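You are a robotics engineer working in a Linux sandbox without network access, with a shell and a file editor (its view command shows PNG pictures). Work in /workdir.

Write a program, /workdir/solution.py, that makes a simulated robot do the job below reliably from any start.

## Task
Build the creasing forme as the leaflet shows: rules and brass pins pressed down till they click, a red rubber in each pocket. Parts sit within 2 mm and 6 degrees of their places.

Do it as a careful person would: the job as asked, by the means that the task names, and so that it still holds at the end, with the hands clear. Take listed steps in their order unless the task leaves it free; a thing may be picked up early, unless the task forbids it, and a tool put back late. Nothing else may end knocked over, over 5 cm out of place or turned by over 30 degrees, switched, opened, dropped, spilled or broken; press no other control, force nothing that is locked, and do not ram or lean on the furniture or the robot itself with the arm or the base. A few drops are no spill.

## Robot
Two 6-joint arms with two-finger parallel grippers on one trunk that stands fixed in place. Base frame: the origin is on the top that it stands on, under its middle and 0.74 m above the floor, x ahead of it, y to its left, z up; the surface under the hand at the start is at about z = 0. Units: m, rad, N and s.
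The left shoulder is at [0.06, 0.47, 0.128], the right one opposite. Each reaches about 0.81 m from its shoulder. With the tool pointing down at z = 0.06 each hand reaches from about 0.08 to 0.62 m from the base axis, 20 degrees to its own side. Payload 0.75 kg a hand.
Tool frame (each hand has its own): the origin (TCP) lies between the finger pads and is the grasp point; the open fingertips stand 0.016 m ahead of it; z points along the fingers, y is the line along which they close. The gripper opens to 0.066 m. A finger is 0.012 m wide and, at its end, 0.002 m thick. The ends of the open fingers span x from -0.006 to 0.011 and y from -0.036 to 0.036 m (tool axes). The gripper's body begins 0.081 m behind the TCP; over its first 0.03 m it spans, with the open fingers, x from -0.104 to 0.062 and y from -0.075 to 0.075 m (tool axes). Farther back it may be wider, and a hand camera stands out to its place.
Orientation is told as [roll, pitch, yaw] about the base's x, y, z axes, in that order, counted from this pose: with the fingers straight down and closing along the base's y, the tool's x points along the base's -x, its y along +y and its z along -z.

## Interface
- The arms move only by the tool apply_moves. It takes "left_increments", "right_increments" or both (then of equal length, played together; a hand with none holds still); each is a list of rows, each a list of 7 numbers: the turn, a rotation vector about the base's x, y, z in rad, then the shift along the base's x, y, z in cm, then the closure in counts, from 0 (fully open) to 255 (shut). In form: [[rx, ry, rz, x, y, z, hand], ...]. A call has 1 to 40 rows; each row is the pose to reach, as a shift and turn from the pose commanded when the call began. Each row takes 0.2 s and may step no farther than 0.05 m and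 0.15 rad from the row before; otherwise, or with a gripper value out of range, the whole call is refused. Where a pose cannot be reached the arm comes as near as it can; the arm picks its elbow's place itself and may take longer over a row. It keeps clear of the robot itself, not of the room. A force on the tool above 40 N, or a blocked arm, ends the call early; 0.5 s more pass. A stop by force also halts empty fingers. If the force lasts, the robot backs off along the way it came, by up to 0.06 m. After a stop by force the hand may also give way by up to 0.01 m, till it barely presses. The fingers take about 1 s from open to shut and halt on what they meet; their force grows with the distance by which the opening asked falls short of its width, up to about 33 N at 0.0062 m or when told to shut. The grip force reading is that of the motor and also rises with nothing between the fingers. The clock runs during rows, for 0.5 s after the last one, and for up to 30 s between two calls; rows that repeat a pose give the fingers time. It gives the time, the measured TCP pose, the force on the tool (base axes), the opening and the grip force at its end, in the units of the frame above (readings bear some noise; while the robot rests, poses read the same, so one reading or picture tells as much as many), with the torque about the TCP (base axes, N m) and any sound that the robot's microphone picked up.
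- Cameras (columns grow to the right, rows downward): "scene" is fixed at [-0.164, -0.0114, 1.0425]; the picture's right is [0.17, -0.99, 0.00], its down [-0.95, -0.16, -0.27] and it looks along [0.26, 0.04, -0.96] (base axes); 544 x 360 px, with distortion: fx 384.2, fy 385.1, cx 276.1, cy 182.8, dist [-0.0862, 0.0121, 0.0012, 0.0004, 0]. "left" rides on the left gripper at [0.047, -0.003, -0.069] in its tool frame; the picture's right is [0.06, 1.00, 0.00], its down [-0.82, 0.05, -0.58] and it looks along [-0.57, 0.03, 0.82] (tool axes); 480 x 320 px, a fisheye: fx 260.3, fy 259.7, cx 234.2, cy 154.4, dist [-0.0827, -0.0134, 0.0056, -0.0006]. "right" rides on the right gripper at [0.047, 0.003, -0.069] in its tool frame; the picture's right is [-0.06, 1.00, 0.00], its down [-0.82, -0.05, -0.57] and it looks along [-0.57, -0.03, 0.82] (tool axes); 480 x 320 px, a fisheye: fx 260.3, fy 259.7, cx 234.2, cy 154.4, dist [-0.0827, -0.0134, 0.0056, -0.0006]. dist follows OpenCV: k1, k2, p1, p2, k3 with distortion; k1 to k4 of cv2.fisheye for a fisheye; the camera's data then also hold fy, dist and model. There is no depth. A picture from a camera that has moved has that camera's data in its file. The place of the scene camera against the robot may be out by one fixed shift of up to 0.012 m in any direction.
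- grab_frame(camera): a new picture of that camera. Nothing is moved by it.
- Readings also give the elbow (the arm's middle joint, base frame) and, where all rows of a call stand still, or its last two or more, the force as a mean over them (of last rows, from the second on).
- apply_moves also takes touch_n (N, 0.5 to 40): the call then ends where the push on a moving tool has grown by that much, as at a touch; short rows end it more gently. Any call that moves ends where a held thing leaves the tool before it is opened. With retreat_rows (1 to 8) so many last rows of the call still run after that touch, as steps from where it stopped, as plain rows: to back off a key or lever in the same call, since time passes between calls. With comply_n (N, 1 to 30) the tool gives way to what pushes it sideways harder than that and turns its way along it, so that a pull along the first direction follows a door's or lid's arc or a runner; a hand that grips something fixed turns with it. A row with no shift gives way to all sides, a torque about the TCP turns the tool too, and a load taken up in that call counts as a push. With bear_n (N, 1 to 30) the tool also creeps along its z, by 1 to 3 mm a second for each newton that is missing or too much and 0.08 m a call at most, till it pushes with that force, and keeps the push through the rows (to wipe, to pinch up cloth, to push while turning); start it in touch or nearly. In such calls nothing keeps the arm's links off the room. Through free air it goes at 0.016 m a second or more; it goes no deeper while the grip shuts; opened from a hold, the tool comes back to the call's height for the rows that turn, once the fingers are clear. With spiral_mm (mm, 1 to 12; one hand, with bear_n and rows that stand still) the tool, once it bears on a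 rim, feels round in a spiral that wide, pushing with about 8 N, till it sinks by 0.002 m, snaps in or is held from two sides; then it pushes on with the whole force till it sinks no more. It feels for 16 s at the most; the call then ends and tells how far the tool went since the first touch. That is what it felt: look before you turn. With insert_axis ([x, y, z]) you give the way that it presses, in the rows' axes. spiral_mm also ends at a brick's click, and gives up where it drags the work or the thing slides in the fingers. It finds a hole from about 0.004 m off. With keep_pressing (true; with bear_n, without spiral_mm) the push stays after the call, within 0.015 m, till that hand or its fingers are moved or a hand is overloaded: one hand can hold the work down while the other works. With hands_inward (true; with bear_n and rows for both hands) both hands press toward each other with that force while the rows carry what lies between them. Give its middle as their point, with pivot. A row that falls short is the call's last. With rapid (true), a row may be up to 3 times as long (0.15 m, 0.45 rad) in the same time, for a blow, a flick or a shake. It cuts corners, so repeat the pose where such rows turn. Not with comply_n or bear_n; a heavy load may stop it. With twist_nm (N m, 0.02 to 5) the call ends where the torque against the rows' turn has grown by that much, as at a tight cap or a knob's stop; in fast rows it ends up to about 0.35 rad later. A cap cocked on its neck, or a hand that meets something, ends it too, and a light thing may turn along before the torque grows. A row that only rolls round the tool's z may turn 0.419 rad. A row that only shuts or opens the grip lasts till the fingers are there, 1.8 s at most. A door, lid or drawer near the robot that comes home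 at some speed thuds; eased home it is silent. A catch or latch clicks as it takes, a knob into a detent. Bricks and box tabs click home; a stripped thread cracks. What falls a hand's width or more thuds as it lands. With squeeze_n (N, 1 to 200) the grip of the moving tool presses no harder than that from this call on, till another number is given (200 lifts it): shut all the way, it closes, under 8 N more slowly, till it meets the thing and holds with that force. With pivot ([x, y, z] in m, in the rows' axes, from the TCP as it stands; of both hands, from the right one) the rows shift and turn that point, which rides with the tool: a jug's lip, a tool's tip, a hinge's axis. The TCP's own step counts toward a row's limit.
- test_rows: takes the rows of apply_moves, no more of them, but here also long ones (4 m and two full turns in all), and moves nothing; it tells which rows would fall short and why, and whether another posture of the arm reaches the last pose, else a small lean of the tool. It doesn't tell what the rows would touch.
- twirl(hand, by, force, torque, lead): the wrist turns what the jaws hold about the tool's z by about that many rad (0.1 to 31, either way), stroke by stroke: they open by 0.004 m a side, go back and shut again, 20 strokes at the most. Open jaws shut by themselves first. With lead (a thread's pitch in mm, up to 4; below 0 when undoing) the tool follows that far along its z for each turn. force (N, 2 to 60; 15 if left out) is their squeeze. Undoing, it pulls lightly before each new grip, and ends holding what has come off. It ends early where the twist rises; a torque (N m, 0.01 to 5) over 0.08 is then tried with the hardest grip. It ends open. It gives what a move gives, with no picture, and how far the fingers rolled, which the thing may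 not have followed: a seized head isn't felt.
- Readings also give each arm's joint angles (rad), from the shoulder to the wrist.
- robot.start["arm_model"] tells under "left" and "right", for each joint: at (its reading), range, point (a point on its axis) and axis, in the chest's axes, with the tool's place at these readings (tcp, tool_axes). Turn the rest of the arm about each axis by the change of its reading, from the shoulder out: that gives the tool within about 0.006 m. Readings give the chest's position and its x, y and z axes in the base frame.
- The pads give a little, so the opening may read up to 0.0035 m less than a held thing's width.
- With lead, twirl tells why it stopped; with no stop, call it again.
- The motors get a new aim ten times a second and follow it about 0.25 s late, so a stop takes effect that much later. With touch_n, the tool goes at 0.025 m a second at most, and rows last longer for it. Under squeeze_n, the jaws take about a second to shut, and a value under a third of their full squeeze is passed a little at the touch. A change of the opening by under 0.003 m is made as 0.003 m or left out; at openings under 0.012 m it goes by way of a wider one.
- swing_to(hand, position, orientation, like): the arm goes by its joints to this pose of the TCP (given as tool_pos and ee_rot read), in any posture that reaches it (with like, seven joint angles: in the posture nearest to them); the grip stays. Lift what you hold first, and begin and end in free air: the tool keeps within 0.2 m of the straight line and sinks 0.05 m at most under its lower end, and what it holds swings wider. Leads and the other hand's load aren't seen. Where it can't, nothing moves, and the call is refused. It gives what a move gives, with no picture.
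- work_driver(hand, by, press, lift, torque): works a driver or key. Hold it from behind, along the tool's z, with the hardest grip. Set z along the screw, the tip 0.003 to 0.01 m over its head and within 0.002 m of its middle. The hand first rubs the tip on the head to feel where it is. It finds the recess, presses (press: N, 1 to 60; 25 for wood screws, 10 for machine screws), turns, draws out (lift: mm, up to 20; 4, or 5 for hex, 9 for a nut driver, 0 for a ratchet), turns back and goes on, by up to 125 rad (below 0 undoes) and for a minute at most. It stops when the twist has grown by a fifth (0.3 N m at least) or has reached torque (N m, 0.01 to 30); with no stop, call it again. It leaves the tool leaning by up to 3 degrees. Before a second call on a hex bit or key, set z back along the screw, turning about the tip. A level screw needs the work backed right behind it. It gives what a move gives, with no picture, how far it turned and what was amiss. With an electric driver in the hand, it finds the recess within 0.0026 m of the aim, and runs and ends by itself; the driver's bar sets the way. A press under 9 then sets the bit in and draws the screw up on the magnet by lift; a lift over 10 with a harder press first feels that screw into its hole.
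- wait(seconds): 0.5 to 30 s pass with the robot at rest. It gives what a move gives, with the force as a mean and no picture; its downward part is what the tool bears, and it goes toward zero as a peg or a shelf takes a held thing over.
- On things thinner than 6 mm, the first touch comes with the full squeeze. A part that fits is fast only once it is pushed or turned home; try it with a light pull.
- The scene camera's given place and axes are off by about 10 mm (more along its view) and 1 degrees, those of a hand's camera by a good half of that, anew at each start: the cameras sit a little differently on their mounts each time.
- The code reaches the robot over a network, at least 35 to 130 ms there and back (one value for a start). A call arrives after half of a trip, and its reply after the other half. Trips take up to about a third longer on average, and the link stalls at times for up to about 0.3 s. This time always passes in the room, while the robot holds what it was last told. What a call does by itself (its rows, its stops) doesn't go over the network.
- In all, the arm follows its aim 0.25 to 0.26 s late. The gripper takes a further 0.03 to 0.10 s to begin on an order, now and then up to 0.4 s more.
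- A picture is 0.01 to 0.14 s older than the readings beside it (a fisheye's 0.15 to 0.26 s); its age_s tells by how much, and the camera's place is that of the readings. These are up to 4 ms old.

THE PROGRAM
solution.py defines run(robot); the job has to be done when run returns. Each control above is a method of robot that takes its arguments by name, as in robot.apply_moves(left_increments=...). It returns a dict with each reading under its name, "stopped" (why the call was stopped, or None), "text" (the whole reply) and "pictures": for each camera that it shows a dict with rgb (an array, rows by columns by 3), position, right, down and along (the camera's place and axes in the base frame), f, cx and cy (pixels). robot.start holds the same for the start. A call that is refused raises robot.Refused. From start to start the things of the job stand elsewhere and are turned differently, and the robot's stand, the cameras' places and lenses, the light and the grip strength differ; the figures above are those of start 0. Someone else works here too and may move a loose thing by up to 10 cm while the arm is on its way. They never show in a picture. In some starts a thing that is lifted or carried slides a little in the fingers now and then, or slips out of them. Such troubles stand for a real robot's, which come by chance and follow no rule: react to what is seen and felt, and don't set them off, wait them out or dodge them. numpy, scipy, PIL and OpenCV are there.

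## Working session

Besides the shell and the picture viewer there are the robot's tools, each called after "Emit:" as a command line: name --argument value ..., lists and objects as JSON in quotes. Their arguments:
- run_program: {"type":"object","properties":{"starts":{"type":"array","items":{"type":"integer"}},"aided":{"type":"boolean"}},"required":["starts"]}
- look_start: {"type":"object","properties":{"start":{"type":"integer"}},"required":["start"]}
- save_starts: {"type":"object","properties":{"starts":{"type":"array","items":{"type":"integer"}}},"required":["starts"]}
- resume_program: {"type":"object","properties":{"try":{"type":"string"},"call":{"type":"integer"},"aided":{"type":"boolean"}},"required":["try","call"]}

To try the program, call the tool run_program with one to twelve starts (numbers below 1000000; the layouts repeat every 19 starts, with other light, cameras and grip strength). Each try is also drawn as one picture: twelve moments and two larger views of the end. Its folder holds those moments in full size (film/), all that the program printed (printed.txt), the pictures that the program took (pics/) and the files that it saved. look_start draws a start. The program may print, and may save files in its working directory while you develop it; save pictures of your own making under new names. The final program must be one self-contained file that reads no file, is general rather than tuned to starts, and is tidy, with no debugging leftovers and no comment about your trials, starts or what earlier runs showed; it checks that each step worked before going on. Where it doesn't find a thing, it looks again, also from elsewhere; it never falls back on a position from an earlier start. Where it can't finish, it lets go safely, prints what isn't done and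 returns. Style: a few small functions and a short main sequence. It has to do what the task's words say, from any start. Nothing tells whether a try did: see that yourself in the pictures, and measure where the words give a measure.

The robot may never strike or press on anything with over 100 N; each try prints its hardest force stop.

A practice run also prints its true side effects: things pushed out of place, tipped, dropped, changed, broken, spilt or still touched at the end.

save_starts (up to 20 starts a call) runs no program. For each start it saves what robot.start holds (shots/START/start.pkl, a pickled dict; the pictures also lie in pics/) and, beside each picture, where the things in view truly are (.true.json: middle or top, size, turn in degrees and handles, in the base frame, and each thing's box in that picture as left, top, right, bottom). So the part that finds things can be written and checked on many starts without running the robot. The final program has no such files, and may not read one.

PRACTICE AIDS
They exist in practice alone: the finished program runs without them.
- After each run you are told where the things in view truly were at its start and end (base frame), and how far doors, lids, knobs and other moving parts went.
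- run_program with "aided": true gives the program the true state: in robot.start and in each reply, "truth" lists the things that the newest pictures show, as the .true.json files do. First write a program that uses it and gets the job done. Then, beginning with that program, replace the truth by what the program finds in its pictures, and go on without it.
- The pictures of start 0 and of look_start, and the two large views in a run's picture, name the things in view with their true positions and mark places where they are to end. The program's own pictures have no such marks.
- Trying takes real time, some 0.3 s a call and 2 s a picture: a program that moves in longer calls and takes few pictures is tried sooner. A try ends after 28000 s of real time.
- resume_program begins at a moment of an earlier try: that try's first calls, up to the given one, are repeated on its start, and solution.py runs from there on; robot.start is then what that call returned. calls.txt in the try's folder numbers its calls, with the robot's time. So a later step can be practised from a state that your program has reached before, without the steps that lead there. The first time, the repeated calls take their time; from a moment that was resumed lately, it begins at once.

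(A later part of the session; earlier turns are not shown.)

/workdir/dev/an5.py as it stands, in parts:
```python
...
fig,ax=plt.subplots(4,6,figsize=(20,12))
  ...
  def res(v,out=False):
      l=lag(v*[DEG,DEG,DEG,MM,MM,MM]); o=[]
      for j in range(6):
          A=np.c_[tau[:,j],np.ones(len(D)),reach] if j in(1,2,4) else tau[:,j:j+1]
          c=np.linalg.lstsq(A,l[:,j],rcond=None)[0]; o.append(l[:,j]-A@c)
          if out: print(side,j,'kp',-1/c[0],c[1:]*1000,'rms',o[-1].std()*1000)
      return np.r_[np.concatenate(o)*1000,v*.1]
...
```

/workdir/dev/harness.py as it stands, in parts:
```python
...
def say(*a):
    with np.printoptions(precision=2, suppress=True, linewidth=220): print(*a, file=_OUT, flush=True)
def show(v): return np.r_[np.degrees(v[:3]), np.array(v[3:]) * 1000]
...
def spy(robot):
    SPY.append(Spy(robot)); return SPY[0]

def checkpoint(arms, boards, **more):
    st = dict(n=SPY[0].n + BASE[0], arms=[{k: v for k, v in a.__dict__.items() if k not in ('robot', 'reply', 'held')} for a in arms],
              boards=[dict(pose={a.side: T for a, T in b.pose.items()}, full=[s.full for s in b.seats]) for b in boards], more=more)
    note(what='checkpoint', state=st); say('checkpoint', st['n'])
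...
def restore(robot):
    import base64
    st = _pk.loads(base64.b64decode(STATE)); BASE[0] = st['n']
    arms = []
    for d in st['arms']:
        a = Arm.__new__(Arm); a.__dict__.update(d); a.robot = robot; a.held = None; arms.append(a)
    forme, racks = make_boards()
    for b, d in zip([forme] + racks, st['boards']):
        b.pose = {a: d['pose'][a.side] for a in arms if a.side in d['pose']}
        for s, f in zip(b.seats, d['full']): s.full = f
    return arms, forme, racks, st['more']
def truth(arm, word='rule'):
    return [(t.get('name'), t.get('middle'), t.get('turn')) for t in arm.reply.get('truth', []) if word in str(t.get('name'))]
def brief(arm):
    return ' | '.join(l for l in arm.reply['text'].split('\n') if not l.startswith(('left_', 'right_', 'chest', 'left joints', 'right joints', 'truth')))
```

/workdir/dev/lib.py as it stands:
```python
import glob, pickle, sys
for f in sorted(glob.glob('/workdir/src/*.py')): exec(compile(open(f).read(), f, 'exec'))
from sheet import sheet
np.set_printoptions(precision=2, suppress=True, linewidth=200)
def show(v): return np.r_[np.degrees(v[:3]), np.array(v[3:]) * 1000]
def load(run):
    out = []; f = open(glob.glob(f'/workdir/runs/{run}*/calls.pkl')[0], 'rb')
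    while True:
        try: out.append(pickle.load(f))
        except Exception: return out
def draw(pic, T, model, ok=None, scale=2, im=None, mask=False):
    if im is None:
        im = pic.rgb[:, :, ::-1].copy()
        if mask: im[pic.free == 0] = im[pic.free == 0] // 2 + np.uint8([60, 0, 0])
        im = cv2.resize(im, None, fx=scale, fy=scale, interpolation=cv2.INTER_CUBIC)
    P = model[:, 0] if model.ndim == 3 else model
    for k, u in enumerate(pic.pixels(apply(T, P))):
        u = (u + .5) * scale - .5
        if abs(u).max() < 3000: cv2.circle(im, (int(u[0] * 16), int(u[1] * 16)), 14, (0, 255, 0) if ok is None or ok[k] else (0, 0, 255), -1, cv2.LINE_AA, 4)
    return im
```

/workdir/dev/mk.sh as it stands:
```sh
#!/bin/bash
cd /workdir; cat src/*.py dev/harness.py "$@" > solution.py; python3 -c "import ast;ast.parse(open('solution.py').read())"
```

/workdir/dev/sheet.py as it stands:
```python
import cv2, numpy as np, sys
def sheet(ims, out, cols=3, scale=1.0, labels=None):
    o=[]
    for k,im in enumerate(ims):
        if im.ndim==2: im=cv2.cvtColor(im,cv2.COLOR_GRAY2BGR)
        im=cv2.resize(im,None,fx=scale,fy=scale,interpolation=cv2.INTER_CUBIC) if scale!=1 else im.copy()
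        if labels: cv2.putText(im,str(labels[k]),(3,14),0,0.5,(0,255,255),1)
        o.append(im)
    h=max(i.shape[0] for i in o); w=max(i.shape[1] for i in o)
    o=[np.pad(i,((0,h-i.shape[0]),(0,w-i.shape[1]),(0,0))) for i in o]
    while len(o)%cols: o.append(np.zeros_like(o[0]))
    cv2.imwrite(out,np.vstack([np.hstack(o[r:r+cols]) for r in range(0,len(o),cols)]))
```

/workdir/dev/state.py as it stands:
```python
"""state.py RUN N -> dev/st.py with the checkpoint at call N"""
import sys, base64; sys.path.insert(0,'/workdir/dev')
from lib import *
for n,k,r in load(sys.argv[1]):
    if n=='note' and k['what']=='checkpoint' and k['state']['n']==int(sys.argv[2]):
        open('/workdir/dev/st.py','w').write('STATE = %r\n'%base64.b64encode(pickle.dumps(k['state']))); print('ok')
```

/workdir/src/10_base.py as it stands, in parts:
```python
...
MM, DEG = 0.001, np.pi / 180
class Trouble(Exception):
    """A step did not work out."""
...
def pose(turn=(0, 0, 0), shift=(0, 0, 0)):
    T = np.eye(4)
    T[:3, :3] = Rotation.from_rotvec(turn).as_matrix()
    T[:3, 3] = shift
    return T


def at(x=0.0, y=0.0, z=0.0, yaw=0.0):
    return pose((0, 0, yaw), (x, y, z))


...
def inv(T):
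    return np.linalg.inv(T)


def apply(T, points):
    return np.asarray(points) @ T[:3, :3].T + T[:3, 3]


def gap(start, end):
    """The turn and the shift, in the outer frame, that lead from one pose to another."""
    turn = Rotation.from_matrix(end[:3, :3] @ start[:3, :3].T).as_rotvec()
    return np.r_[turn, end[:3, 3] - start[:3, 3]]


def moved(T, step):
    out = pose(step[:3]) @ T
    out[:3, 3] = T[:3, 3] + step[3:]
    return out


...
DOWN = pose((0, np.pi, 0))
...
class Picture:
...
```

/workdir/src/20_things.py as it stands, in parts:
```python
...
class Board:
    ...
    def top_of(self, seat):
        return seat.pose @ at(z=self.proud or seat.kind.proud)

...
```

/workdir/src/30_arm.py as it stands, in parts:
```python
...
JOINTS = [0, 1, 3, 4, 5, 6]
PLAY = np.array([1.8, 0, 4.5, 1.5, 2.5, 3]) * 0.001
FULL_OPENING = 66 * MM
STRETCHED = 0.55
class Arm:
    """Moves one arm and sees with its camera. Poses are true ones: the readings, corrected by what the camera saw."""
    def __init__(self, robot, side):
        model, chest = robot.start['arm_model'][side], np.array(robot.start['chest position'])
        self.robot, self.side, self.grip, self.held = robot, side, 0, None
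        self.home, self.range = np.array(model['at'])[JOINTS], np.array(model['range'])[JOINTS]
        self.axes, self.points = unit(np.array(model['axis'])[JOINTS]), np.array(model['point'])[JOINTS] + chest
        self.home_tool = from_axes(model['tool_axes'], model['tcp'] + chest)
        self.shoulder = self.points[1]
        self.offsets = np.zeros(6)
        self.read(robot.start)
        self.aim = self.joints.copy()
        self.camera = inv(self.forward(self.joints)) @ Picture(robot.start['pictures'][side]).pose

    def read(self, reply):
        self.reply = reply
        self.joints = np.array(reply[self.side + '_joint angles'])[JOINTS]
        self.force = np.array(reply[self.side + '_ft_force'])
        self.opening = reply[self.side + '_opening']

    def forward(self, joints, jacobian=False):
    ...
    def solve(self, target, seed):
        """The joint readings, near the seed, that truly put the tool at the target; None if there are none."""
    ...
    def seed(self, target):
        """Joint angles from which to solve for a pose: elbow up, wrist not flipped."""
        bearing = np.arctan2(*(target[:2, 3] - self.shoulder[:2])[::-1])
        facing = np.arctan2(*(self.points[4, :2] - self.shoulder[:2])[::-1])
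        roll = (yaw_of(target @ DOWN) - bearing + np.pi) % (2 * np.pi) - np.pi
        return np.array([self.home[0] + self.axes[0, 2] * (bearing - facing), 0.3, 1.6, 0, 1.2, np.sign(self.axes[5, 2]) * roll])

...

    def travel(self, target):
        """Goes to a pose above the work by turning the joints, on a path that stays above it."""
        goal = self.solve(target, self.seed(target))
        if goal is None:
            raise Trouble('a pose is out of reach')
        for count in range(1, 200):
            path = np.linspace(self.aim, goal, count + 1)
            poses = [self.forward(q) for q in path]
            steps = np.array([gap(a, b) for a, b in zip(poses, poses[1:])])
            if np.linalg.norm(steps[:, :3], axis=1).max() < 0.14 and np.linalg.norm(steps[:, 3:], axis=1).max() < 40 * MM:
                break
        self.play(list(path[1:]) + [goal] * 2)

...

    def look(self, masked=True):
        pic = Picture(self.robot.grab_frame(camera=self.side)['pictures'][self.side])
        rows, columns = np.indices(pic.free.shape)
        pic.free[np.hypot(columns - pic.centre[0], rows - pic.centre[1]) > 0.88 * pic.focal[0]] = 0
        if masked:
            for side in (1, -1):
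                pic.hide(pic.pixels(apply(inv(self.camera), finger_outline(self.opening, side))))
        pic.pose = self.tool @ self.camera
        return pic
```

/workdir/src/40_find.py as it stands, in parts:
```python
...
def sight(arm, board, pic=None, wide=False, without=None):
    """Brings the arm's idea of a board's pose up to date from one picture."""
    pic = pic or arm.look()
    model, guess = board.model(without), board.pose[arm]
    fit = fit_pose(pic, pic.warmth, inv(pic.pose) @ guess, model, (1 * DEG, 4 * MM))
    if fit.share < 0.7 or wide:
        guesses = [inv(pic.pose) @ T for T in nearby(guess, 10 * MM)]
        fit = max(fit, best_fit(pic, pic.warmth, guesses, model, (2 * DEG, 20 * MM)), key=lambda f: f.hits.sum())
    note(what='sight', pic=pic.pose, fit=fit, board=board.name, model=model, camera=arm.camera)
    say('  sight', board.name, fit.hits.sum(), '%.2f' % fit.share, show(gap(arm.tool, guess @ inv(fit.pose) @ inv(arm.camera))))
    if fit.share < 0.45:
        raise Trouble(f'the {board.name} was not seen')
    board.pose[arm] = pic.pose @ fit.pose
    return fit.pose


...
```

View /workdir/v/a.png

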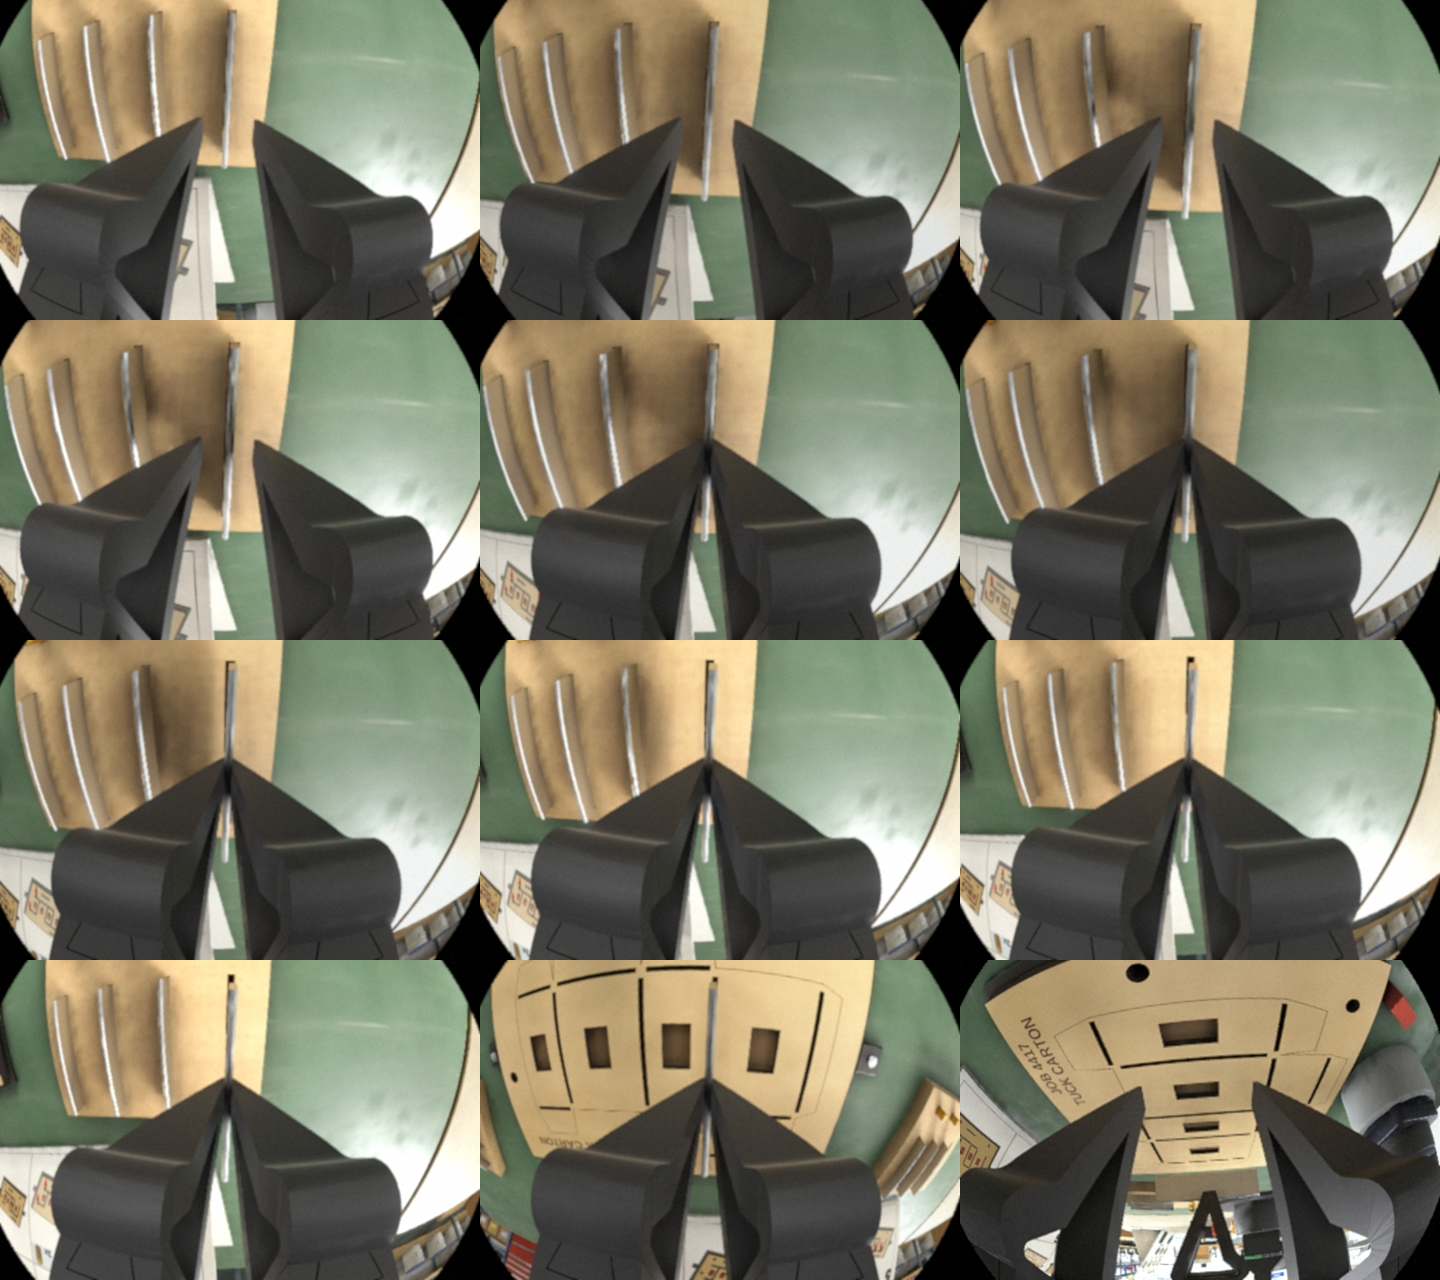

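```bash
cd /workdir && sed -i '/matplotlib/d; /^fig,ax/d; /plt\./d' dev/an5.py && python3 - <<'E'
s=open('/workdir/dev/an5.py').read()
s=s[:s.index("  for j in range(6):\n      ax[")]
s+="""  if side=='left':
    for i in np.argsort(reach): print('%.2f'%reach[i], np.round(l[i]*1000).astype(int), np.round(tau[i],1), ''.join('+' if x>.003 else '-' if x<-.003 else '0' for x in dq[i]))
"""
open('/workdir/dev/an5.py','w').write(s)
E
python3 dev/an5.py
```

```text
[-0.5   0.1   0.03 -0.84  0.57  8.96]
left 0 kp 2513.189030792365 [] rms 5.155033382382913
left 1 kp 193.56510673554172 [  2.37 -43.98] rms 17.446454613499963
left 2 kp 441.06732189203973 [-18.19   8.99] rms 6.166949434063826
left 3 kp 527.961863605727 [] rms 8.46131338174716
left 4 kp -1095.3802414964862 [ 28.36 -33.38] rms 7.096116129211203
left 5 kp 21.501815140453623 [] rms 5.250121505828681
0.26 [  0 -17 -26   1  26   4] [ 0.   2.   1.1 -0.1 -0.8 -0. ] 0--0+0
0.26 [  0 -20 -24   1  28   5] [ 0.1  2.   1.3 -0.1 -0.7 -0. ] 0--0+-
0.26 [ -2 -23 -17   1  21  -3] [ 0.5  2.1  1.7  0.2 -0.5 -0. ] 00-0+0
0.26 [  0 -18 -25   1  26   1] [-0.1  2.1  1.2 -0.  -0.9  0. ] 0--0++
0.26 [ -2 -21 -23   3  22  -7] [-0.3  1.9  1.5 -0.2 -0.7 -0. ] 0---++
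0.26 [ -3 -17 -12   2  18   2] [ 0.  -0.1 -4.1  0.1 -2.3 -0. ] --++-+
0.26 [  0 -17 -23   3  26  -4] [-0.2  2.1  1.5 -0.2 -0.7  0. ] 0--0++
0.26 [ -4 -17 -11  -1  20  -1] [-0.1  0.  -3.8  0.2 -2.2  0. ] --++-+
0.26 [ -1  12 -14   3  22  -3] [-0.5 -1.2 -1.  -0.2  0.4 -0. ] +++0-+
0.26 [  2  12 -14   0  21   3] [-0.2 -1.4 -1.4  0.   0.2  0. ] +++--+
0.26 [  0  10 -15  -2  22   3] [ 0.3 -1.2  0.1  0.2  0.6  0. ] 000000
0.26 [  0  12 -15  -2  22   3] [-0.  -1.5 -1.5 -0.1  0.2 -0. ] 0+++--
0.26 [ 0  9 -9  0 18 -2] [ 0.1 -1.6 -1.7  0.1  0.1 -0. ] -+++--
0.26 [-2  5 -8 -1 14 -2] [-0.  -1.4 -1.2  0.   0.3  0. ] 0+0000
0.26 [-2  8 -8 -1 14 -2] [ 0.4 -1.4 -1.2  0.3  0.3 -0. ] -00+--
0.26 [  5  11 -12  -8  19  12] [-0.4 -1.4 -1.4 -0.2  0.2  0. ] 0++--+
0.26 [ 0  9 -8  1 17  5] [-0.4 -1.2 -1.  -0.2  0.4  0. ] +++--+
0.28 [-14 -29  -2  21   8 -15] [-0.3  0.2 -3.2  0.  -2.   0. ] +-+--+
0.28 [ -3  -1 -20   4  18  -9] [0.3 0.5 2.  0.  1.1 0. ] 00-+--
0.28 [  8  -1 -14  -9  11   3] [-0.2  0.3  3.5 -0.3  1.8  0. ] +0-++-
0.29 [  6  -6 -10  -9  11   3] [ 0.1 -0.6 -0.9  0.1 -0.1 -0. ] 0+-000
0.29 [ -1 -20 -13  -3  23  -6] [ 0.2  0.2 -3.6  0.1 -2.8  0. ] --+++-
0.29 [ -1 -20 -13  -3  23  -6] [ 0.2  0.2 -3.6  0.1 -2.8  0. ] --+++-
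0.30 [ 10 -38   2 -10  -2   5] [-0.1  0.3 -3.7  0.1 -2.4  0. ] +-++--
0.30 [ -9 -26  -8  10  21  -2] [-0.2  0.  -3.8  0.  -2.6 -0.1] --+--+
0.31 [  1  -3 -18  -6  11   8] [ 0.3  1.   3.1  0.1  1.6 -0. ] -0---+
0.33 [  1 -31  -9  -4  18   2] [-0.1  0.3 -4.   0.1 -3.  -0. ] -00+00
0.33 [ -2 -31  -8   1  18   2] [ 0.   0.5 -3.7  0.1 -3.  -0. ] --++++
0.33 [ -1 -32  -8   1  19   2] [-0.1  0.2 -3.9 -0.  -3.   0. ] --++++
0.40 [  8 -37 -10  -6  14   6] [-0.1  0.8 -3.6 -0.1 -3.1  0. ] +-++--
0.40 [  6 -40  -6  -6   9  -1] [-0.1  0.2 -4.4 -0.1 -3.2  0. ] +-++--
0.43 [-10   3 -23  19  16 -10] [-0.3  1.2  4.6 -0.2  2.5  0. ] ++--++
0.43 [ -3  -1 -19  17  15  -7] [-0.   1.2  4.5 -0.   2.5  0. ] ++--++
0.43 [-3 -2 -5 17 12 -8] [-0.2 -1.7 -1.4  0.1 -0.   0.1] 0++0-0
0.45 [ -3 -35 -20   4  22   9] [-0.   1.4 -1.3  0.1 -2.1 -0. ] --+--+
0.45 [ -5 -37 -18   5  23   2] [ 0.1 -0.1 -4.8 -0.  -3.9 -0. ] --+--+
0.45 [  9 -57  12 -18  -9   2] [-0.2  0.  -3.7 -0.1 -3.4  0. ] +-+++-
0.45 [  8 -56   7 -14  -4  -2] [-0.   0.3 -3.9  0.  -3.7  0. ] +-+++-
0.47 [  5   1 -12 -10  11   2] [-0.1 -1.9 -1.3  0.1  0.2 -0. ] +++0-0
0.47 [  3  -1 -11  -8  19   2] [ 0.5 -1.5 -0.8  0.2  0.3 -0. ] +++0-0
0.50 [  9   9 -36 -12  24   3] [-0.3  2.1  5.3 -0.2  4.1 -0. ] ++-++0
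0.50 [  7   4 -29 -10  17   5] [ 0.1  2.7  5.7 -0.   4.2  0. ] ++-0+-
[ 0.52  0.95  0.02 -1.66 -0.37  4.61]
right 0 kp 88.49933787682608 [] rms 4.694410858573409
right 1 kp -11382.078487233826 [ -9.81 -10.34] rms 14.227295337433548
right 2 kp -1844.4148124412125 [10.2 -6.1] rms 10.509461121451208
right 3 kp -267.61016435985294 [] rms 5.799521687559834
right 4 kp 461.2261220769182 [-12.45  10.94] rms 13.916384858474473
right 5 kp 16.554251554661942 [] rms 5.190880160256524
```

```bash
cd /workdir && cat > dev/an5.py <<'E'
import sys; sys.path.insert(0,'/workdir/dev')
from lib import *
class R: pass
for si,side in enumerate(('left','right')):
  D=[]
  for run in ('008','009'):
    L=load(run); r=R(); r.start=L[0][2]; a=Arm(r,side)
    C=a.forward(a.joints); prev=a.joints.copy()
    a.range=np.array([[-9,9]]*6)
    for n,k,rep in L:
        if n=='apply_moves' and side+'_increments' in k:
            rows=np.array(k[side+'_increments'])[:,:6]*[1,1,1,.01,.01,.01]
            a.read(rep); Cs=[C]+[moved(C,x) for x in rows]; C=Cs[-1]
            qs=np.array([a.solve(c,a.joints) for c in Cs[-6:]]); 
            way=np.zeros(6)
            for j in range(6):
                d=qs[-1,j]-qs[:,j]; d=d[abs(d)>.012]
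                if len(d) and np.sign(d[-1])==np.sign(a.joints[j]-prev[j]) and abs(a.joints[j]-prev[j])>.004: way[j]=np.sign(d[-1])
            T=a.forward(a.joints)
            D.append((C,a.joints.copy(),way,np.linalg.norm((T[:3,3]-a.shoulder)[:2]))); prev=a.joints.copy()
  def off(C,v):
      C=C@pose(v[:3]*DEG); C[:3,3]+=v[3:]*MM; return C
  def lag(v): return np.array([a.solve(off(C,v),q)-q for C,q,*_ in D])
  way=np.array([d[2] for d in D]); reach=np.array([d[3] for d in D])
  def res(v,out=False):
      l=lag(v); o=[]
      for j in range(6):
          s=way[:,j]!=0; w=way[s,j]; x=reach[s]-.4
          A=np.c_[w,w*x,w*w,x] if j in(1,2) else np.c_[w,w*w] if j==4 else w[:,None]
          c=np.linalg.lstsq(A,l[s,j],rcond=None)[0]; o.append(l[s,j]-A@c)
          if j in (2,4): o.append([c[2 if j==2 else 1]*.5])
          if out: print(side,j,c*1000,'rms',(l[s,j]-A@c).std()*1000,s.sum())
      return np.r_[np.concatenate(o)*1000,v*.1]
  v=least_squares(res,np.r_[0,0,0,0,0,10.],jac=lambda v:np.array([(res(v+e*.2)-res(v-e*.2))/.4 for e in np.eye(6)]).T,max_nfev=5).x; print(v); res(v,True)
E
python3 dev/an5.py
```

```text
[ 0.76 -1.    0.06 -0.3   0.21  7.74]
left 0 [2.16] rms 1.7632008214510417 18
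left 1 [ 20.96  41.13 -22.31 -74.93] rms 1.8615542129214377 31
left 2 [ 6.45  7.13 -5.3  -4.01] rms 2.259266182147011 31
left 3 [5.15] rms 3.2366779014278975 4
left 4 [ 2.11 -1.29] rms 2.4996027974787105 31
left 5 [4.87] rms 3.609139194807821 24
[-1.18 -1.01 -0.11 -0.5   0.35 11.76]
right 0 [3.17] rms 2.2550268916656577 19
right 1 [ 17.49  39.91 -21.09 -44.27] rms 2.5695929460964977 16
right 2 [  6.33 -23.17 -10.47 -17.  ] rms 1.5827332497824174 16
right 3 [3.28] rms 0.5024770634128487 4
right 4 [3.4  1.84] rms 1.9660028486047043 14
right 5 [5.48] rms 2.2199062329472024 16
```

```bash
cd /workdir && python3 - <<'E'
import sys; sys.path.insert(0,'/workdir/dev')
from lib import *
ims=[]
for run,idx in (('008',(-6,-4,-3,-2)),('009',(-2,-1))):
    L=load(run)
    P=[list(r['pictures'].values())[0] for n,k,r in L if n=='grab_frame']
    for i in idx:
        pic=Picture(P[i]); ims.append(cv2.resize(pic.rgb[0:250,200:260,::-1],None,fx=4,fy=4,interpolation=cv2.INTER_CUBIC))
sheet(ims,'v/a.png',6)
E
```

```text
(no output)
```

View /workdir/v/a.png

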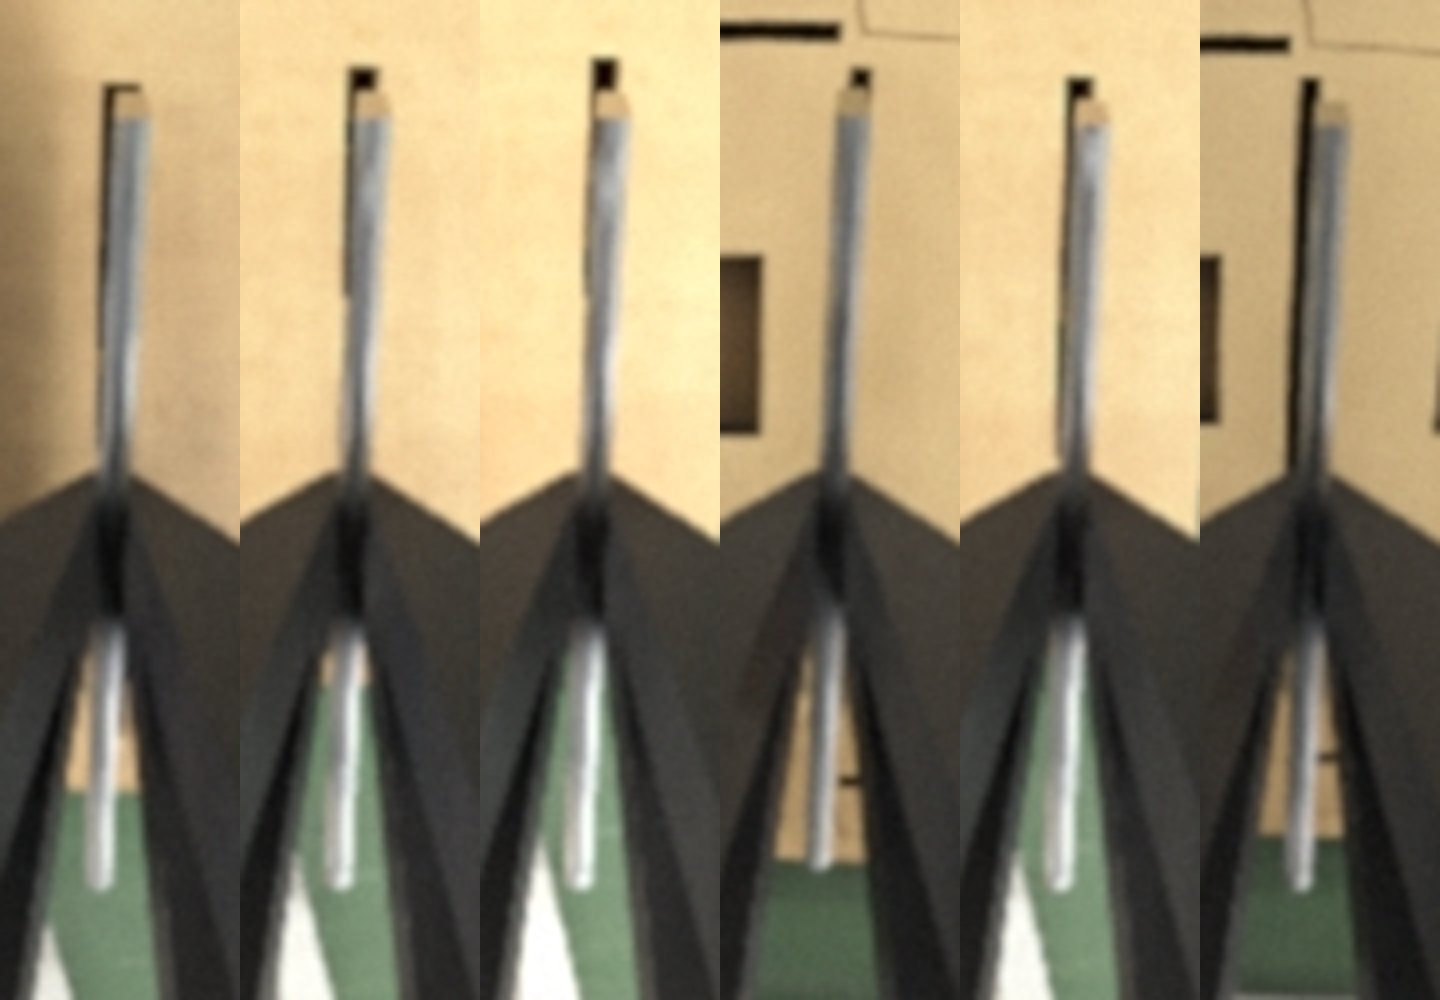

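```bash
cd /workdir && python3 - <<'E'
import sys; sys.path.insert(0,'/workdir/dev')
from lib import *
for run in ('008','009'):
    L=load(run)
    for n,k,r in L:
        if n=='apply_moves' and r['clock']>(88 if run=='008' else 54):
            t=[t for t in r['truth'] if 'long' in t['name']][0]
            print(r['clock'],t['centre'],t['tilt'],t['foot_top_z'],r['left_tool_pos'],'%.4f'%(r['left_tool_pos'][2]-t['centre'][2]),r['left_ee_rot'],r['left_opening'],r['stopped'])
E
```

```text
88.2 [0.297, 0.363, 0.022] 0 [0.01, 0.033] [0.2982, 0.3616, 0.0413] 0.0193 [-0.044, 0.04, -0.044] 0.0199 None
89.8 [0.297, 0.362, 0.022] 0 [0.01, 0.033] [0.2978, 0.3621, 0.0403] 0.0183 [-0.044, 0.044, -0.044] 0.0016 None
91.4 [0.293, 0.365, 0.024] 1 [0.011, 0.037] [0.2934, 0.3638, 0.0425] 0.0185 [-0.033, 0.073, -0.044] 0.0016 None
92.8 [0.293, 0.365, 0.035] 1 [0.023, 0.048] [0.2936, 0.3637, 0.054] 0.0190 [-0.038, 0.07, -0.052] 0.0016 None
94.2 [0.293, 0.365, 0.047] 1 [0.035, 0.06] [0.2931, 0.3636, 0.066] 0.0190 [-0.04, 0.072, -0.054] 0.0016 None
95.6 [0.293, 0.365, 0.059] 1 [0.047, 0.072] [0.2938, 0.3628, 0.078] 0.0190 [-0.04, 0.072, -0.054] 0.0016 None
97.0 [0.294, 0.364, 0.071] 1 [0.059, 0.084] [0.2944, 0.3622, 0.0899] 0.0189 [-0.04, 0.072, -0.05] 0.0016 None
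100.0 [0.174, 0.051, 0.09] 1 [0.078, 0.102] [0.1769, 0.0586, 0.111] 0.0210 [0.017, 0.056, 0.086] 0.0016 None
101.2 [0.174, 0.049, 0.063] 1 [0.051, 0.075] [0.178, 0.0566, 0.0846] 0.0216 [0.011, 0.052, 0.089] 0.0016 None
104.6 [0.174, 0.049, 0.062] 1 [0.05, 0.074] [0.178, 0.0566, 0.083] 0.0210 [0.011, 0.052, 0.089] 0.0016 None
107.4 [0.174, 0.049, 0.061] 1 [0.049, 0.073] [0.1776, 0.057, 0.0823] 0.0213 [0.012, 0.054, 0.089] 0.0016 None
54.1 [0.297, 0.363, 0.022] 0 [0.01, 0.033] [0.297, 0.3615, 0.0414] 0.0194 [-0.033, 0.059, -0.044] 0.0199 None
55.7 [0.297, 0.362, 0.022] 1 [0.01, 0.033] [0.2968, 0.3617, 0.041] 0.0190 [-0.033, 0.061, -0.044] 0.0016 None
58.0 [0.294, 0.364, 0.071] 2 [0.058, 0.084] [0.2937, 0.3614, 0.0905] 0.0195 [-0.025, 0.097, -0.051] 0.0016 None
61.2 [0.172, 0.052, 0.075] 2 [0.062, 0.088] [0.1746, 0.0598, 0.0942] 0.0192 [0.019, 0.054, 0.084] 0.0016 None
```

```bash
cd /workdir && python3 - <<'E'
s=open('src/30_arm.py').read()
s=s.replace("""PLAY = np.array([1.8, 0, 4.5, 1.5, 2.5, 3]) * 0.001
""","""STIFFNESS = np.array([43, 200, 200, 10, 37, 10])
""")
s=s.replace("""        self.aim = self.joints.copy()
""","""        self.forget()
""")
a=s.index("    def travel(self")
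b=s.index("    def look(self")
s=s[:a]+'''    def forget(self):
        """Takes the arm's present place as the one it was sent to."""
        self.want, self.way, self.bias = self.joints, np.zeros(6), np.zeros(6)
        self.aim = self.command(self.want)

    def command(self, joints, push=(0, 0, 0)):
        """The aim that brings the soft joints to these angles, against sag and friction, with a push (N) at the part."""
        T, J = self.forward(joints + self.offsets, True)
        reach = np.linalg.norm((T[:3, 3] - self.shoulder)[:2])
        sag = np.array([0, 3 - 60 * reach, -7, 0, 0, 0]) / 1000
        play = np.array([2, 3 + 35 * reach, 5, 2.5, 2.2, 4]) / 1000
        wrench = np.r_[np.cross(25 * MM * T[:3, 2], push), push]
        return joints + self.bias + sag + self.way * play + J.T @ wrench / STIFFNESS

    def play(self, path, pushes=None, rest=2, **options):
        """Leads the joints through a list of angles, one a row, and lets them come to rest."""
        aims = [self.aim]
        for joints, push in zip(path, np.zeros((len(path), 3)) if pushes is None else pushes):
            before = self.way[1]
            self.way = np.where(abs(joints - self.want) > 3e-4, np.sign(joints - self.want), self.way)
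            if self.way[1] != before:
                aims.append(self.command(self.want, push))
            self.want = joints
            aims.append(self.command(joints, push))
        poses = [self.forward(self.aim)]
        for a, b in zip(aims, aims[1:] + aims[-1:]):
            step = gap(self.forward(a), self.forward(b))
            count = 1 + int(max(np.linalg.norm(step[:3]) / 0.145, np.linalg.norm(step[3:]) / 0.048))
            poses += [self.forward(q) for q in np.linspace(a, b, count + 1)[1:]]
        poses, self.aim = poses[:-1] + poses[-1:] * rest, aims[-1]
        for first in range(0, len(poses) - 1, 40):
            rows = [[*(gap(poses[first], T) * [1, 1, 1, 100, 100, 100]).tolist(), self.grip] for T in poses[first + 1:first + 41]]
            self.read(self.robot.apply_moves(**{self.side + '_increments': rows}, **options))
            if self.reply['stopped']:
                say('STOPPED', self.reply['stopped'])
                self.forget()
                raise Trouble(self.reply['stopped'])

    def travel(self, target):
        """Goes to a pose above the work by turning the joints."""
        goal = self.solve(target, self.seed(target))
        if goal is None:
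            raise Trouble('a pose is out of reach')
        self.want, self.bias = self.want + self.bias, np.zeros(6)
        for count in range(1, 200):
            path = np.linspace(self.want, goal, count + 1)
            poses = [self.forward(q) for q in path]
            steps = np.array([gap(a, b) for a, b in zip(poses, poses[1:])])
            if np.linalg.norm(steps[:, :3], axis=1).max() < 0.135 and np.linalg.norm(steps[:, 3:], axis=1).max() < 42 * MM:
                break
        self.play(path[1:])

    def settle(self):
        """In free air: counts what the arm has missed its aim by into the moves to come."""
        self.want, self.bias = self.joints, self.bias + self.want - self.joints

    def follow(self, targets, pushes=None, **options):
        path = [self.want]
        for target in targets:
            path.append(self.solve(target, path[-1]))
            if path[-1] is None:
                raise Trouble('a pose is out of reach')
        self.play(path[1:], pushes, **options)

    def go(self, target, step=35 * MM, **options):
        """Goes straight from where the tool is."""
        self.settle()
        way = gap(self.tool, target)
        count = 1 + int(max(np.linalg.norm(way[:3]) / 0.13, np.linalg.norm(way[3:]) / step))
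        self.follow([moved(self.tool, way * (k + 1) / count) for k in range(count)], **options)

    def set_opening(self, width, rest=1, **options):
        self.grip = int(round(255 * (1 - width / FULL_OPENING)))
        self.play([], rest=rest, **options)

'''+s[b:]
open('src/30_arm.py','w').write(s)
s=open('dev/harness.py').read()
s=s.replace("a.held = None; arms.append(a)","a.held = None; arms.append(a)\n        if 'want' not in d: a.forget()")
s=s.replace("(t.get('name'), t.get('middle'), t.get('turn'))","(t['centre'], t['yaw'], t['tilt'], t['foot_top_z'])")
open('dev/harness.py','w').write(s)
s=open('src/40_find.py').read()
s=s.replace("if fit.share < 0.7 or wide:","if fit.share < 0.5 or wide:")
open('src/40_find.py','w').write(s)
E
python3 dev/state.py 009 29
cat > dev/e6.py <<'E'
def servo(a, board, where, **kw):
    a.go(board.pose[a] @ where, **kw)
    sight(a, board)
    say('   err', show(gap(where, inv(board.pose[a]) @ a.tool)), a.force)
def run(robot):
    robot = spy(robot)
    arms, forme, racks, more = restore(robot)
    a, rack = arms[0], racks[0]
    seat = rack.seats[0]
    a.grip = 178
    grip = at(z=8 * MM) @ DOWN
    a.travel(rack.pose[a] @ rack.top_of(seat) @ at(z=45 * MM) @ grip); sight(a, rack)
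    for h in (22, 9, 0):
        servo(a, rack, rack.top_of(seat) @ at(z=h * MM) @ grip)
    a.set_opening(0, 3)
    held = inv(a.tool) @ rack.pose[a] @ rack.top_of(seat)
    say('held', show(gap(inv(grip), held)), truth(a, 'long')[:2])
    a.go(at(z=14 * MM) @ a.tool, step=4 * MM); say(truth(a, 'long')[:2], a.reply['left_tool_pos'])
    a.go(at(z=45 * MM) @ a.tool); a.look(); seat.full = False
    say(truth(a, 'long')[:2], a.reply['left_tool_pos'])
    seat = forme.seats[2]
    a.travel(forme.pose[a] @ seat.pose @ at(z=65 * MM) @ grip); sight(a, forme)
    say(truth(a, 'long')[:2], a.reply['left_tool_pos'])
    for h in (20, 10, 6):
        servo(a, forme, seat.pose @ at(z=(23 + h) * MM) @ inv(held))
    checkpoint(arms, [forme] + racks, held=held)
    for h in (3, 1.5):
        servo(a, forme, seat.pose @ at(z=(23 + h) * MM) @ inv(held))
    def state(msg):
        sight(a, forme)
        say(msg, 'foot', show(gap(at(), inv(forme.pose[a] @ seat.pose) @ a.tool @ held @ at(z=-23 * MM))), a.force, truth(a, 'long')[0], brief(a))
    state('start')
    a.settle()
    T = forme.pose[a] @ seat.pose @ at(z=23 * MM) @ inv(held)
    for f in (1, 2, 4, 8):
        a.follow([T], [(0, 0, -f)]); state(f)
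    say(a.reply['text'])
E
dev/mk.sh dev/st.py dev/e6.py
```

```text
ok
```

Emit:
resume_program --try "009_start0" --call 29 --aided true

```text
start 0: the program ran to its end; ended at 72 s after 33 calls; force stops 0; side effects: forme long is still touched; picture: runs/010_start0/film.png
truly, at the start (base frame, m): ejection rubber middle [0.04, -0.094, 0.009], turned -118.0 degrees; ejection rubber middle [0.039, -0.155, 0.009], turned -115.0 degrees; ejection rubber middle [-0.01, -0.278, 0.009], turned -51.0 degrees; ejection rubber middle [-0.005, -0.334, 0.009], turned -84.0 degrees; long creasing rule middle [0.297, 0.363, 0.022], turned -99.0 degrees; long creasing rule middle [0.292, 0.327, 0.022], turned -99.0 degrees; long creasing rule middle [0.286, 0.291, 0.022], turned -99.0 degrees; long creasing rule middle [0.281, 0.256, 0.022], turned -99.0 degrees; medium creasing rule middle [0.209, -0.238, 0.022], turned -108.0 degrees; medium creasing rule middle [0.243, -0.25, 0.022], turned -108.0 degrees; medium creasing rule middle [0.277, -0.261, 0.022], turned -108.0 degrees; medium creasing rule middle [0.312, -0.272, 0.022], turned -108.0 degrees; short creasing rule middle [0.186, -0.309, 0.022], turned -108.0 degrees; short creasing rule middle [0.22, -0.32, 0.022], turned -108.0 degrees; short creasing rule middle [0.254, -0.331, 0.022], turned -108.0 degrees; short creasing rule middle [0.289, -0.342, 0.022], turned -108.0 degrees
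truly, at the end (base frame, m): ejection rubber middle [0.04, -0.094, 0.009], turned -118.0 degrees; ejection rubber middle [0.039, -0.155, 0.009], turned -115.0 degrees; ejection rubber middle [-0.01, -0.278, 0.009], turned -51.0 degrees; ejection rubber middle [-0.005, -0.334, 0.009], turned -84.0 degrees; long creasing rule middle [0.175, 0.051, 0.029], turned -90.0 degrees; long creasing rule middle [0.292, 0.327, 0.022], turned -99.0 degrees; long creasing rule middle [0.286, 0.291, 0.022], turned -99.0 degrees; long creasing rule middle [0.281, 0.256, 0.022], turned -99.0 degrees; medium creasing rule middle [0.209, -0.238, 0.022], turned -108.0 degrees; medium creasing rule middle [0.243, -0.25, 0.022], turned -108.0 degrees; medium creasing rule middle [0.277, -0.261, 0.022], turned -108.0 degrees; medium creasing rule middle [0.312, -0.272, 0.022], turned -108.0 degrees; short creasing rule middle [0.186, -0.309, 0.022], turned -108.0 degrees; short creasing rule middle [0.22, -0.32, 0.022], turned -108.0 degrees; short creasing rule middle [0.254, -0.331, 0.022], turned -108.0 degrees; short creasing rule middle [0.289, -0.342, 0.022], turned -108.0 degrees
```

```bash
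cd /workdir; cat runs/010_start0/out.txt | cut -c1-260
```

```text
  sight rack of long rules 201 0.80 [-0.48 -0.   -0.1  -1.56 -0.54 -0.18]
  sight rack of long rules 166 0.78 [-0.18 -0.27  0.04  0.3   0.05  0.05]
   err [ 0.58 -0.25  0.1  -1.35  0.28  0.93] [0.4 0.8 6.3]
  sight rack of long rules 124 0.70 [ 0.1  -0.24  0.04 -1.5   0.22 -0.  ]
   err [ 0.28  0.17  0.04 -0.82 -1.61 -0.87] [ 0.1 -0.6  5.6]
  sight rack of long rules 95 0.60 [-0.13 -0.02  0.11  0.4   0.36  0.17]
   err [ 0.21  0.02  0.07 -0.4  -0.71  0.02] [0.9 0.3 6.7]
held [ 0.04  0.15  0.07 -0.84 -0.44 -0.75] [([0.297, 0.363, 0.022], -99.0, 0, [0.01, 0.033]), ([0.292, 0.327, 0.022], -99.0, 0, [0.01, 0.033])]
[([0.297, 0.362, 0.035], -99.0, 1, [0.023, 0.047]), ([0.292, 0.327, 0.022], -99.0, 0, [0.01, 0.033])] [0.297, 0.3605, 0.0546]
[([0.298, 0.362, 0.08], -98.0, 1, [0.068, 0.092]), ([0.292, 0.327, 0.022], -99.0, 0, [0.01, 0.033])] [0.2979, 0.3604, 0.0992]
  sight forme 452 0.96 [-0.08 -0.19 -0.26 -2.65 -1.57 -0.37]
[([0.17, 0.051, 0.076], -90.0, 2, [0.064, 0.089]), ([0.292, 0.327, 0.022], -99.0, 0, [0.01, 0.033])] [0.1735, 0.0585, 0.0958]
  sight forme 393 0.97 [ 0.08 -0.08  0.09  0.14  0.4   0.5 ]
   err [ 0.05  0.04  0.16  0.97 -0.76  1.28] [ 0.6 -1.1  4.5]
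  sight forme 353 0.96 [-0.08 -0.   -0.09 -0.39 -0.15  0.25]
   err [ 0.03  0.02  0.02 -0.29  0.31 -0.6 ] [-1.  -1.1  4.6]
  sight forme 343 0.96 [-0.04  0.05  0.02  0.01 -0.28 -0.33]
   err [-0.03  0.03  0.04 -0.08  0.32 -0.19] [ 1.9 -1.5  5.4]
checkpoint 49
  sight forme 340 0.97 [ 0.08  0.03 -0.02 -0.14  0.26 -0.58]
   err [-0.05  0.05  0.02 -0.02  0.28  0.38] [ 1.  -1.1  5.4]
  sight forme 327 0.96 [ 0.12  0.01 -0.   -0.16  0.5  -0.28]
   err [-0.03  0.06  0.02 -0.02  0.27  0.46] [ 0.1 -1.6  5.6]
  sight forme 325 0.95 [ 0.02 -0.01  0.01 -0.01  0.01 -0.02]
start foot [0.08 0.02 0.03 0.24 0.07 1.94] [ 0.1 -1.6  5.6] ([0.175, 0.05, 0.031], -90.0, 1, [0.019, 0.043]) clock: 66.8
  sight forme 315 0.94 [-0.13 -0.1   0.03  0.54 -0.41  0.34]
1 foot [-0.08  0.02 -0.    0.11  0.63 -0.14] [ 0.6 -0.2  8.7] ([0.175, 0.051, 0.029], -90.0, 1, [0.017, 0.04]) clock: 68.1
  sight forme 313 0.94 [-0.    0.11  0.05 -0.33 -0.11  0.04]
2 foot [-0.06  0.03 -0.    0.12  0.63 -0.1 ] [ 1.1 -1.5 11.9] ([0.175, 0.051, 0.029], -90.0, 1, [0.017, 0.04]) clock: 69.4
  sight forme 314 0.94 [-0.   -0.02 -0.02 -0.01 -0.06 -0.01]
4 foot [-0.06  0.01 -0.02  0.12  0.57 -0.1 ] [-0.2  2.8 12. ] ([0.175, 0.051, 0.029], -90.0, 1, [0.017, 0.04]) clock: 70.6
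  sight forme 314 0.94 [ 0.01  0.05 -0.08 -0.35 -0.02 -0.01]
8 foot [-0.03 -0.04 -0.04  0.14  0.67 -0.12] [-0.4  3.5 15.6] ([0.175, 0.051, 0.029], -90.0, 0, [0.017, 0.04]) clock: 71.8
clock: 71.8
left_tool_pos: [0.1795, 0.0585, 0.0482]
left_ee_rot: [0.021, 0.066, 0.1]
left_ft_force: [-0.4, 3.5, 15.6]
left_mean force: [0.32, 1.53, 15.99]
left_torque: [-0.28, -0.02, -0.04]
left_opening: 0.0016
left_grasp_force: 32.9
left_joint angles: [1.26, 0.384, 0.0, 1.658, 0.066, 1.134, 1.33]
left_elbow: [0.1111, 0.3099, 0.3841]
right_tool_pos: [0.2951, -0.207, 0.187]
right_ee_rot: [0.059, 0.302, 0.831]
right_ft_force: [1.4, 2.5, -1.6]
right_mean force: [1.31, 1.22, -1.42]
right_torque: [0.04, -0.09, -0.03]
right_opening: 0.0402
right_grasp_force: 0.1
right_joint angles: [0.81, 0.187, 0.0, 1.499, 0.054, 1.759, -0.01]
right_elbow: [0.139, -0.3872, 0.4118]
left joints allow a turn about the tool's z of: [4.363, -1.745]
chest position: [-0.0, -0.0002, 0.128]
chest axes: [[1.0, 0.0, 0.0001], [0.0, 1.0, 0.0], [-0.0001, 0.0, 1.0]]
```

```bash
cd /workdir && head -3 runs/010_start0/calls.txt; tail -2 runs/010_start0/calls.txt; python3 dev/state.py 010 49
cat > dev/e7.py <<'E'
def run(robot):
    robot = spy(robot)
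    arms, forme, racks, more = restore(robot)
    a = arms[0]; held = more['held']; seat = forme.seats[2]
    L, W, H = seat.kind.size
    S = forme.pose[a] @ seat.pose
    sx, sy = np.sign((S[:3, 3] - a.shoulder) @ S[:3, :2])
    corner = np.array([sx * L / 2, sy * W / 2, -H])
    def place(x, y, z, tilt):
        return forme.pose[a] @ seat.pose @ pose((-sy * 3 * DEG * tilt, sx * 3 * DEG * tilt, 0), (sx * (L / 2 + x * MM), sy * (W / 2 + y * MM), z * MM)) @ at(*-corner) @ inv(held)
    def force(x, y, z): return S[:3, :3] @ [sx * x, sy * y, z]
    def state(msg):
        sight(a, forme)
        P = inv(forme.pose[a] @ seat.pose) @ a.tool @ held
        say(msg, 'turn', show(gap(at(), P))[:3], 'corner', (apply(P, corner) * [sx, sy, 1] - [L / 2, W / 2, 0]) * 1000, a.force, truth(a, 'long')[0], brief(a))
    say(sx, sy)
    for z in (4, 1.5):
        a.go(place(-2, -0.8, z, 1)); state('hover')
    a.settle()
    def do(msg, *steps):
        a.follow([place(*s[:4]) for s in steps], [force(*s[4:]) for s in steps]); state(msg)
    do('down', (-2, -.8, -1.5, 1, 0, 0, -.3))
    do('side1', (-2, 0, -1.5, 1, 0, .2, -.3))
    do('side2', (-2, .8, -1.5, 1, 0, .5, -.3))
    do('along1', (-1, .4, -2.5, 1, .3, .3, -.3), (0, .4, -2.5, 1, .6, .2, -.3))
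    do('along2', (1, .2, -2.5, 1, 1, .1, -.5))
    do('level', (1, 0, -3.5, .7, 1, 0, -1), (1, 0, -4, .4, 1, 0, -1), (0, 0, -5, 0, .5, 0, -2))
    checkpoint(arms, [forme] + racks, held=held)
    for f in (2, 5, 10, 15, 20, 25):
        do('press%d' % f, (0, 0, -8, 0, 0, 0, -f))
E
dev/mk.sh dev/st.py dev/e7.py
```

```text
1 2.2 s apply_moves
2 4.9 s apply_moves
3 5.0 s grab_frame
61 71.8 s apply_moves
62 72.0 s grab_frame
ok
```

Emit:
resume_program --try "010_start0" --call 49 --aided true

```text
start 0: the program ran to its end; ended at 83 s after 28 calls; force stops 0; side effects: forme long is still touched; picture: runs/011_start0/film.png
truly, at the start (base frame, m): ejection rubber middle [0.04, -0.094, 0.009], turned -118.0 degrees; ejection rubber middle [0.039, -0.155, 0.009], turned -115.0 degrees; ejection rubber middle [-0.01, -0.278, 0.009], turned -51.0 degrees; ejection rubber middle [-0.005, -0.334, 0.009], turned -84.0 degrees; long creasing rule middle [0.297, 0.363, 0.022], turned -99.0 degrees; long creasing rule middle [0.292, 0.327, 0.022], turned -99.0 degrees; long creasing rule middle [0.286, 0.291, 0.022], turned -99.0 degrees; long creasing rule middle [0.281, 0.256, 0.022], turned -99.0 degrees; medium creasing rule middle [0.209, -0.238, 0.022], turned -108.0 degrees; medium creasing rule middle [0.243, -0.25, 0.022], turned -108.0 degrees; medium creasing rule middle [0.277, -0.261, 0.022], turned -108.0 degrees; medium creasing rule middle [0.312, -0.272, 0.022], turned -108.0 degrees; short creasing rule middle [0.186, -0.309, 0.022], turned -108.0 degrees; short creasing rule middle [0.22, -0.32, 0.022], turned -108.0 degrees; short creasing rule middle [0.254, -0.331, 0.022], turned -108.0 degrees; short creasing rule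 middle [0.289, -0.342, 0.022], turned -108.0 degrees
truly, at the end (base frame, m): ejection rubber middle [0.04, -0.094, 0.009], turned -118.0 degrees; ejection rubber middle [0.039, -0.155, 0.009], turned -115.0 degrees; ejection rubber middle [-0.01, -0.278, 0.009], turned -51.0 degrees; ejection rubber middle [-0.005, -0.334, 0.009], turned -84.0 degrees; long creasing rule middle [0.175, 0.05, 0.018], turned -90.0 degrees; long creasing rule middle [0.292, 0.327, 0.022], turned -99.0 degrees; long creasing rule middle [0.286, 0.291, 0.022], turned -99.0 degrees; long creasing rule middle [0.281, 0.256, 0.022], turned -99.0 degrees; medium creasing rule middle [0.209, -0.238, 0.022], turned -108.0 degrees; medium creasing rule middle [0.243, -0.25, 0.022], turned -108.0 degrees; medium creasing rule middle [0.277, -0.261, 0.022], turned -108.0 degrees; medium creasing rule middle [0.312, -0.272, 0.022], turned -108.0 degrees; short creasing rule middle [0.186, -0.309, 0.022], turned -108.0 degrees; short creasing rule middle [0.22, -0.32, 0.022], turned -108.0 degrees; short creasing rule middle [0.254, -0.331, 0.022], turned -108.0 degrees; short creasing rule middle [0.289, -0.342, 0.022], turned -108.0 degrees
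```

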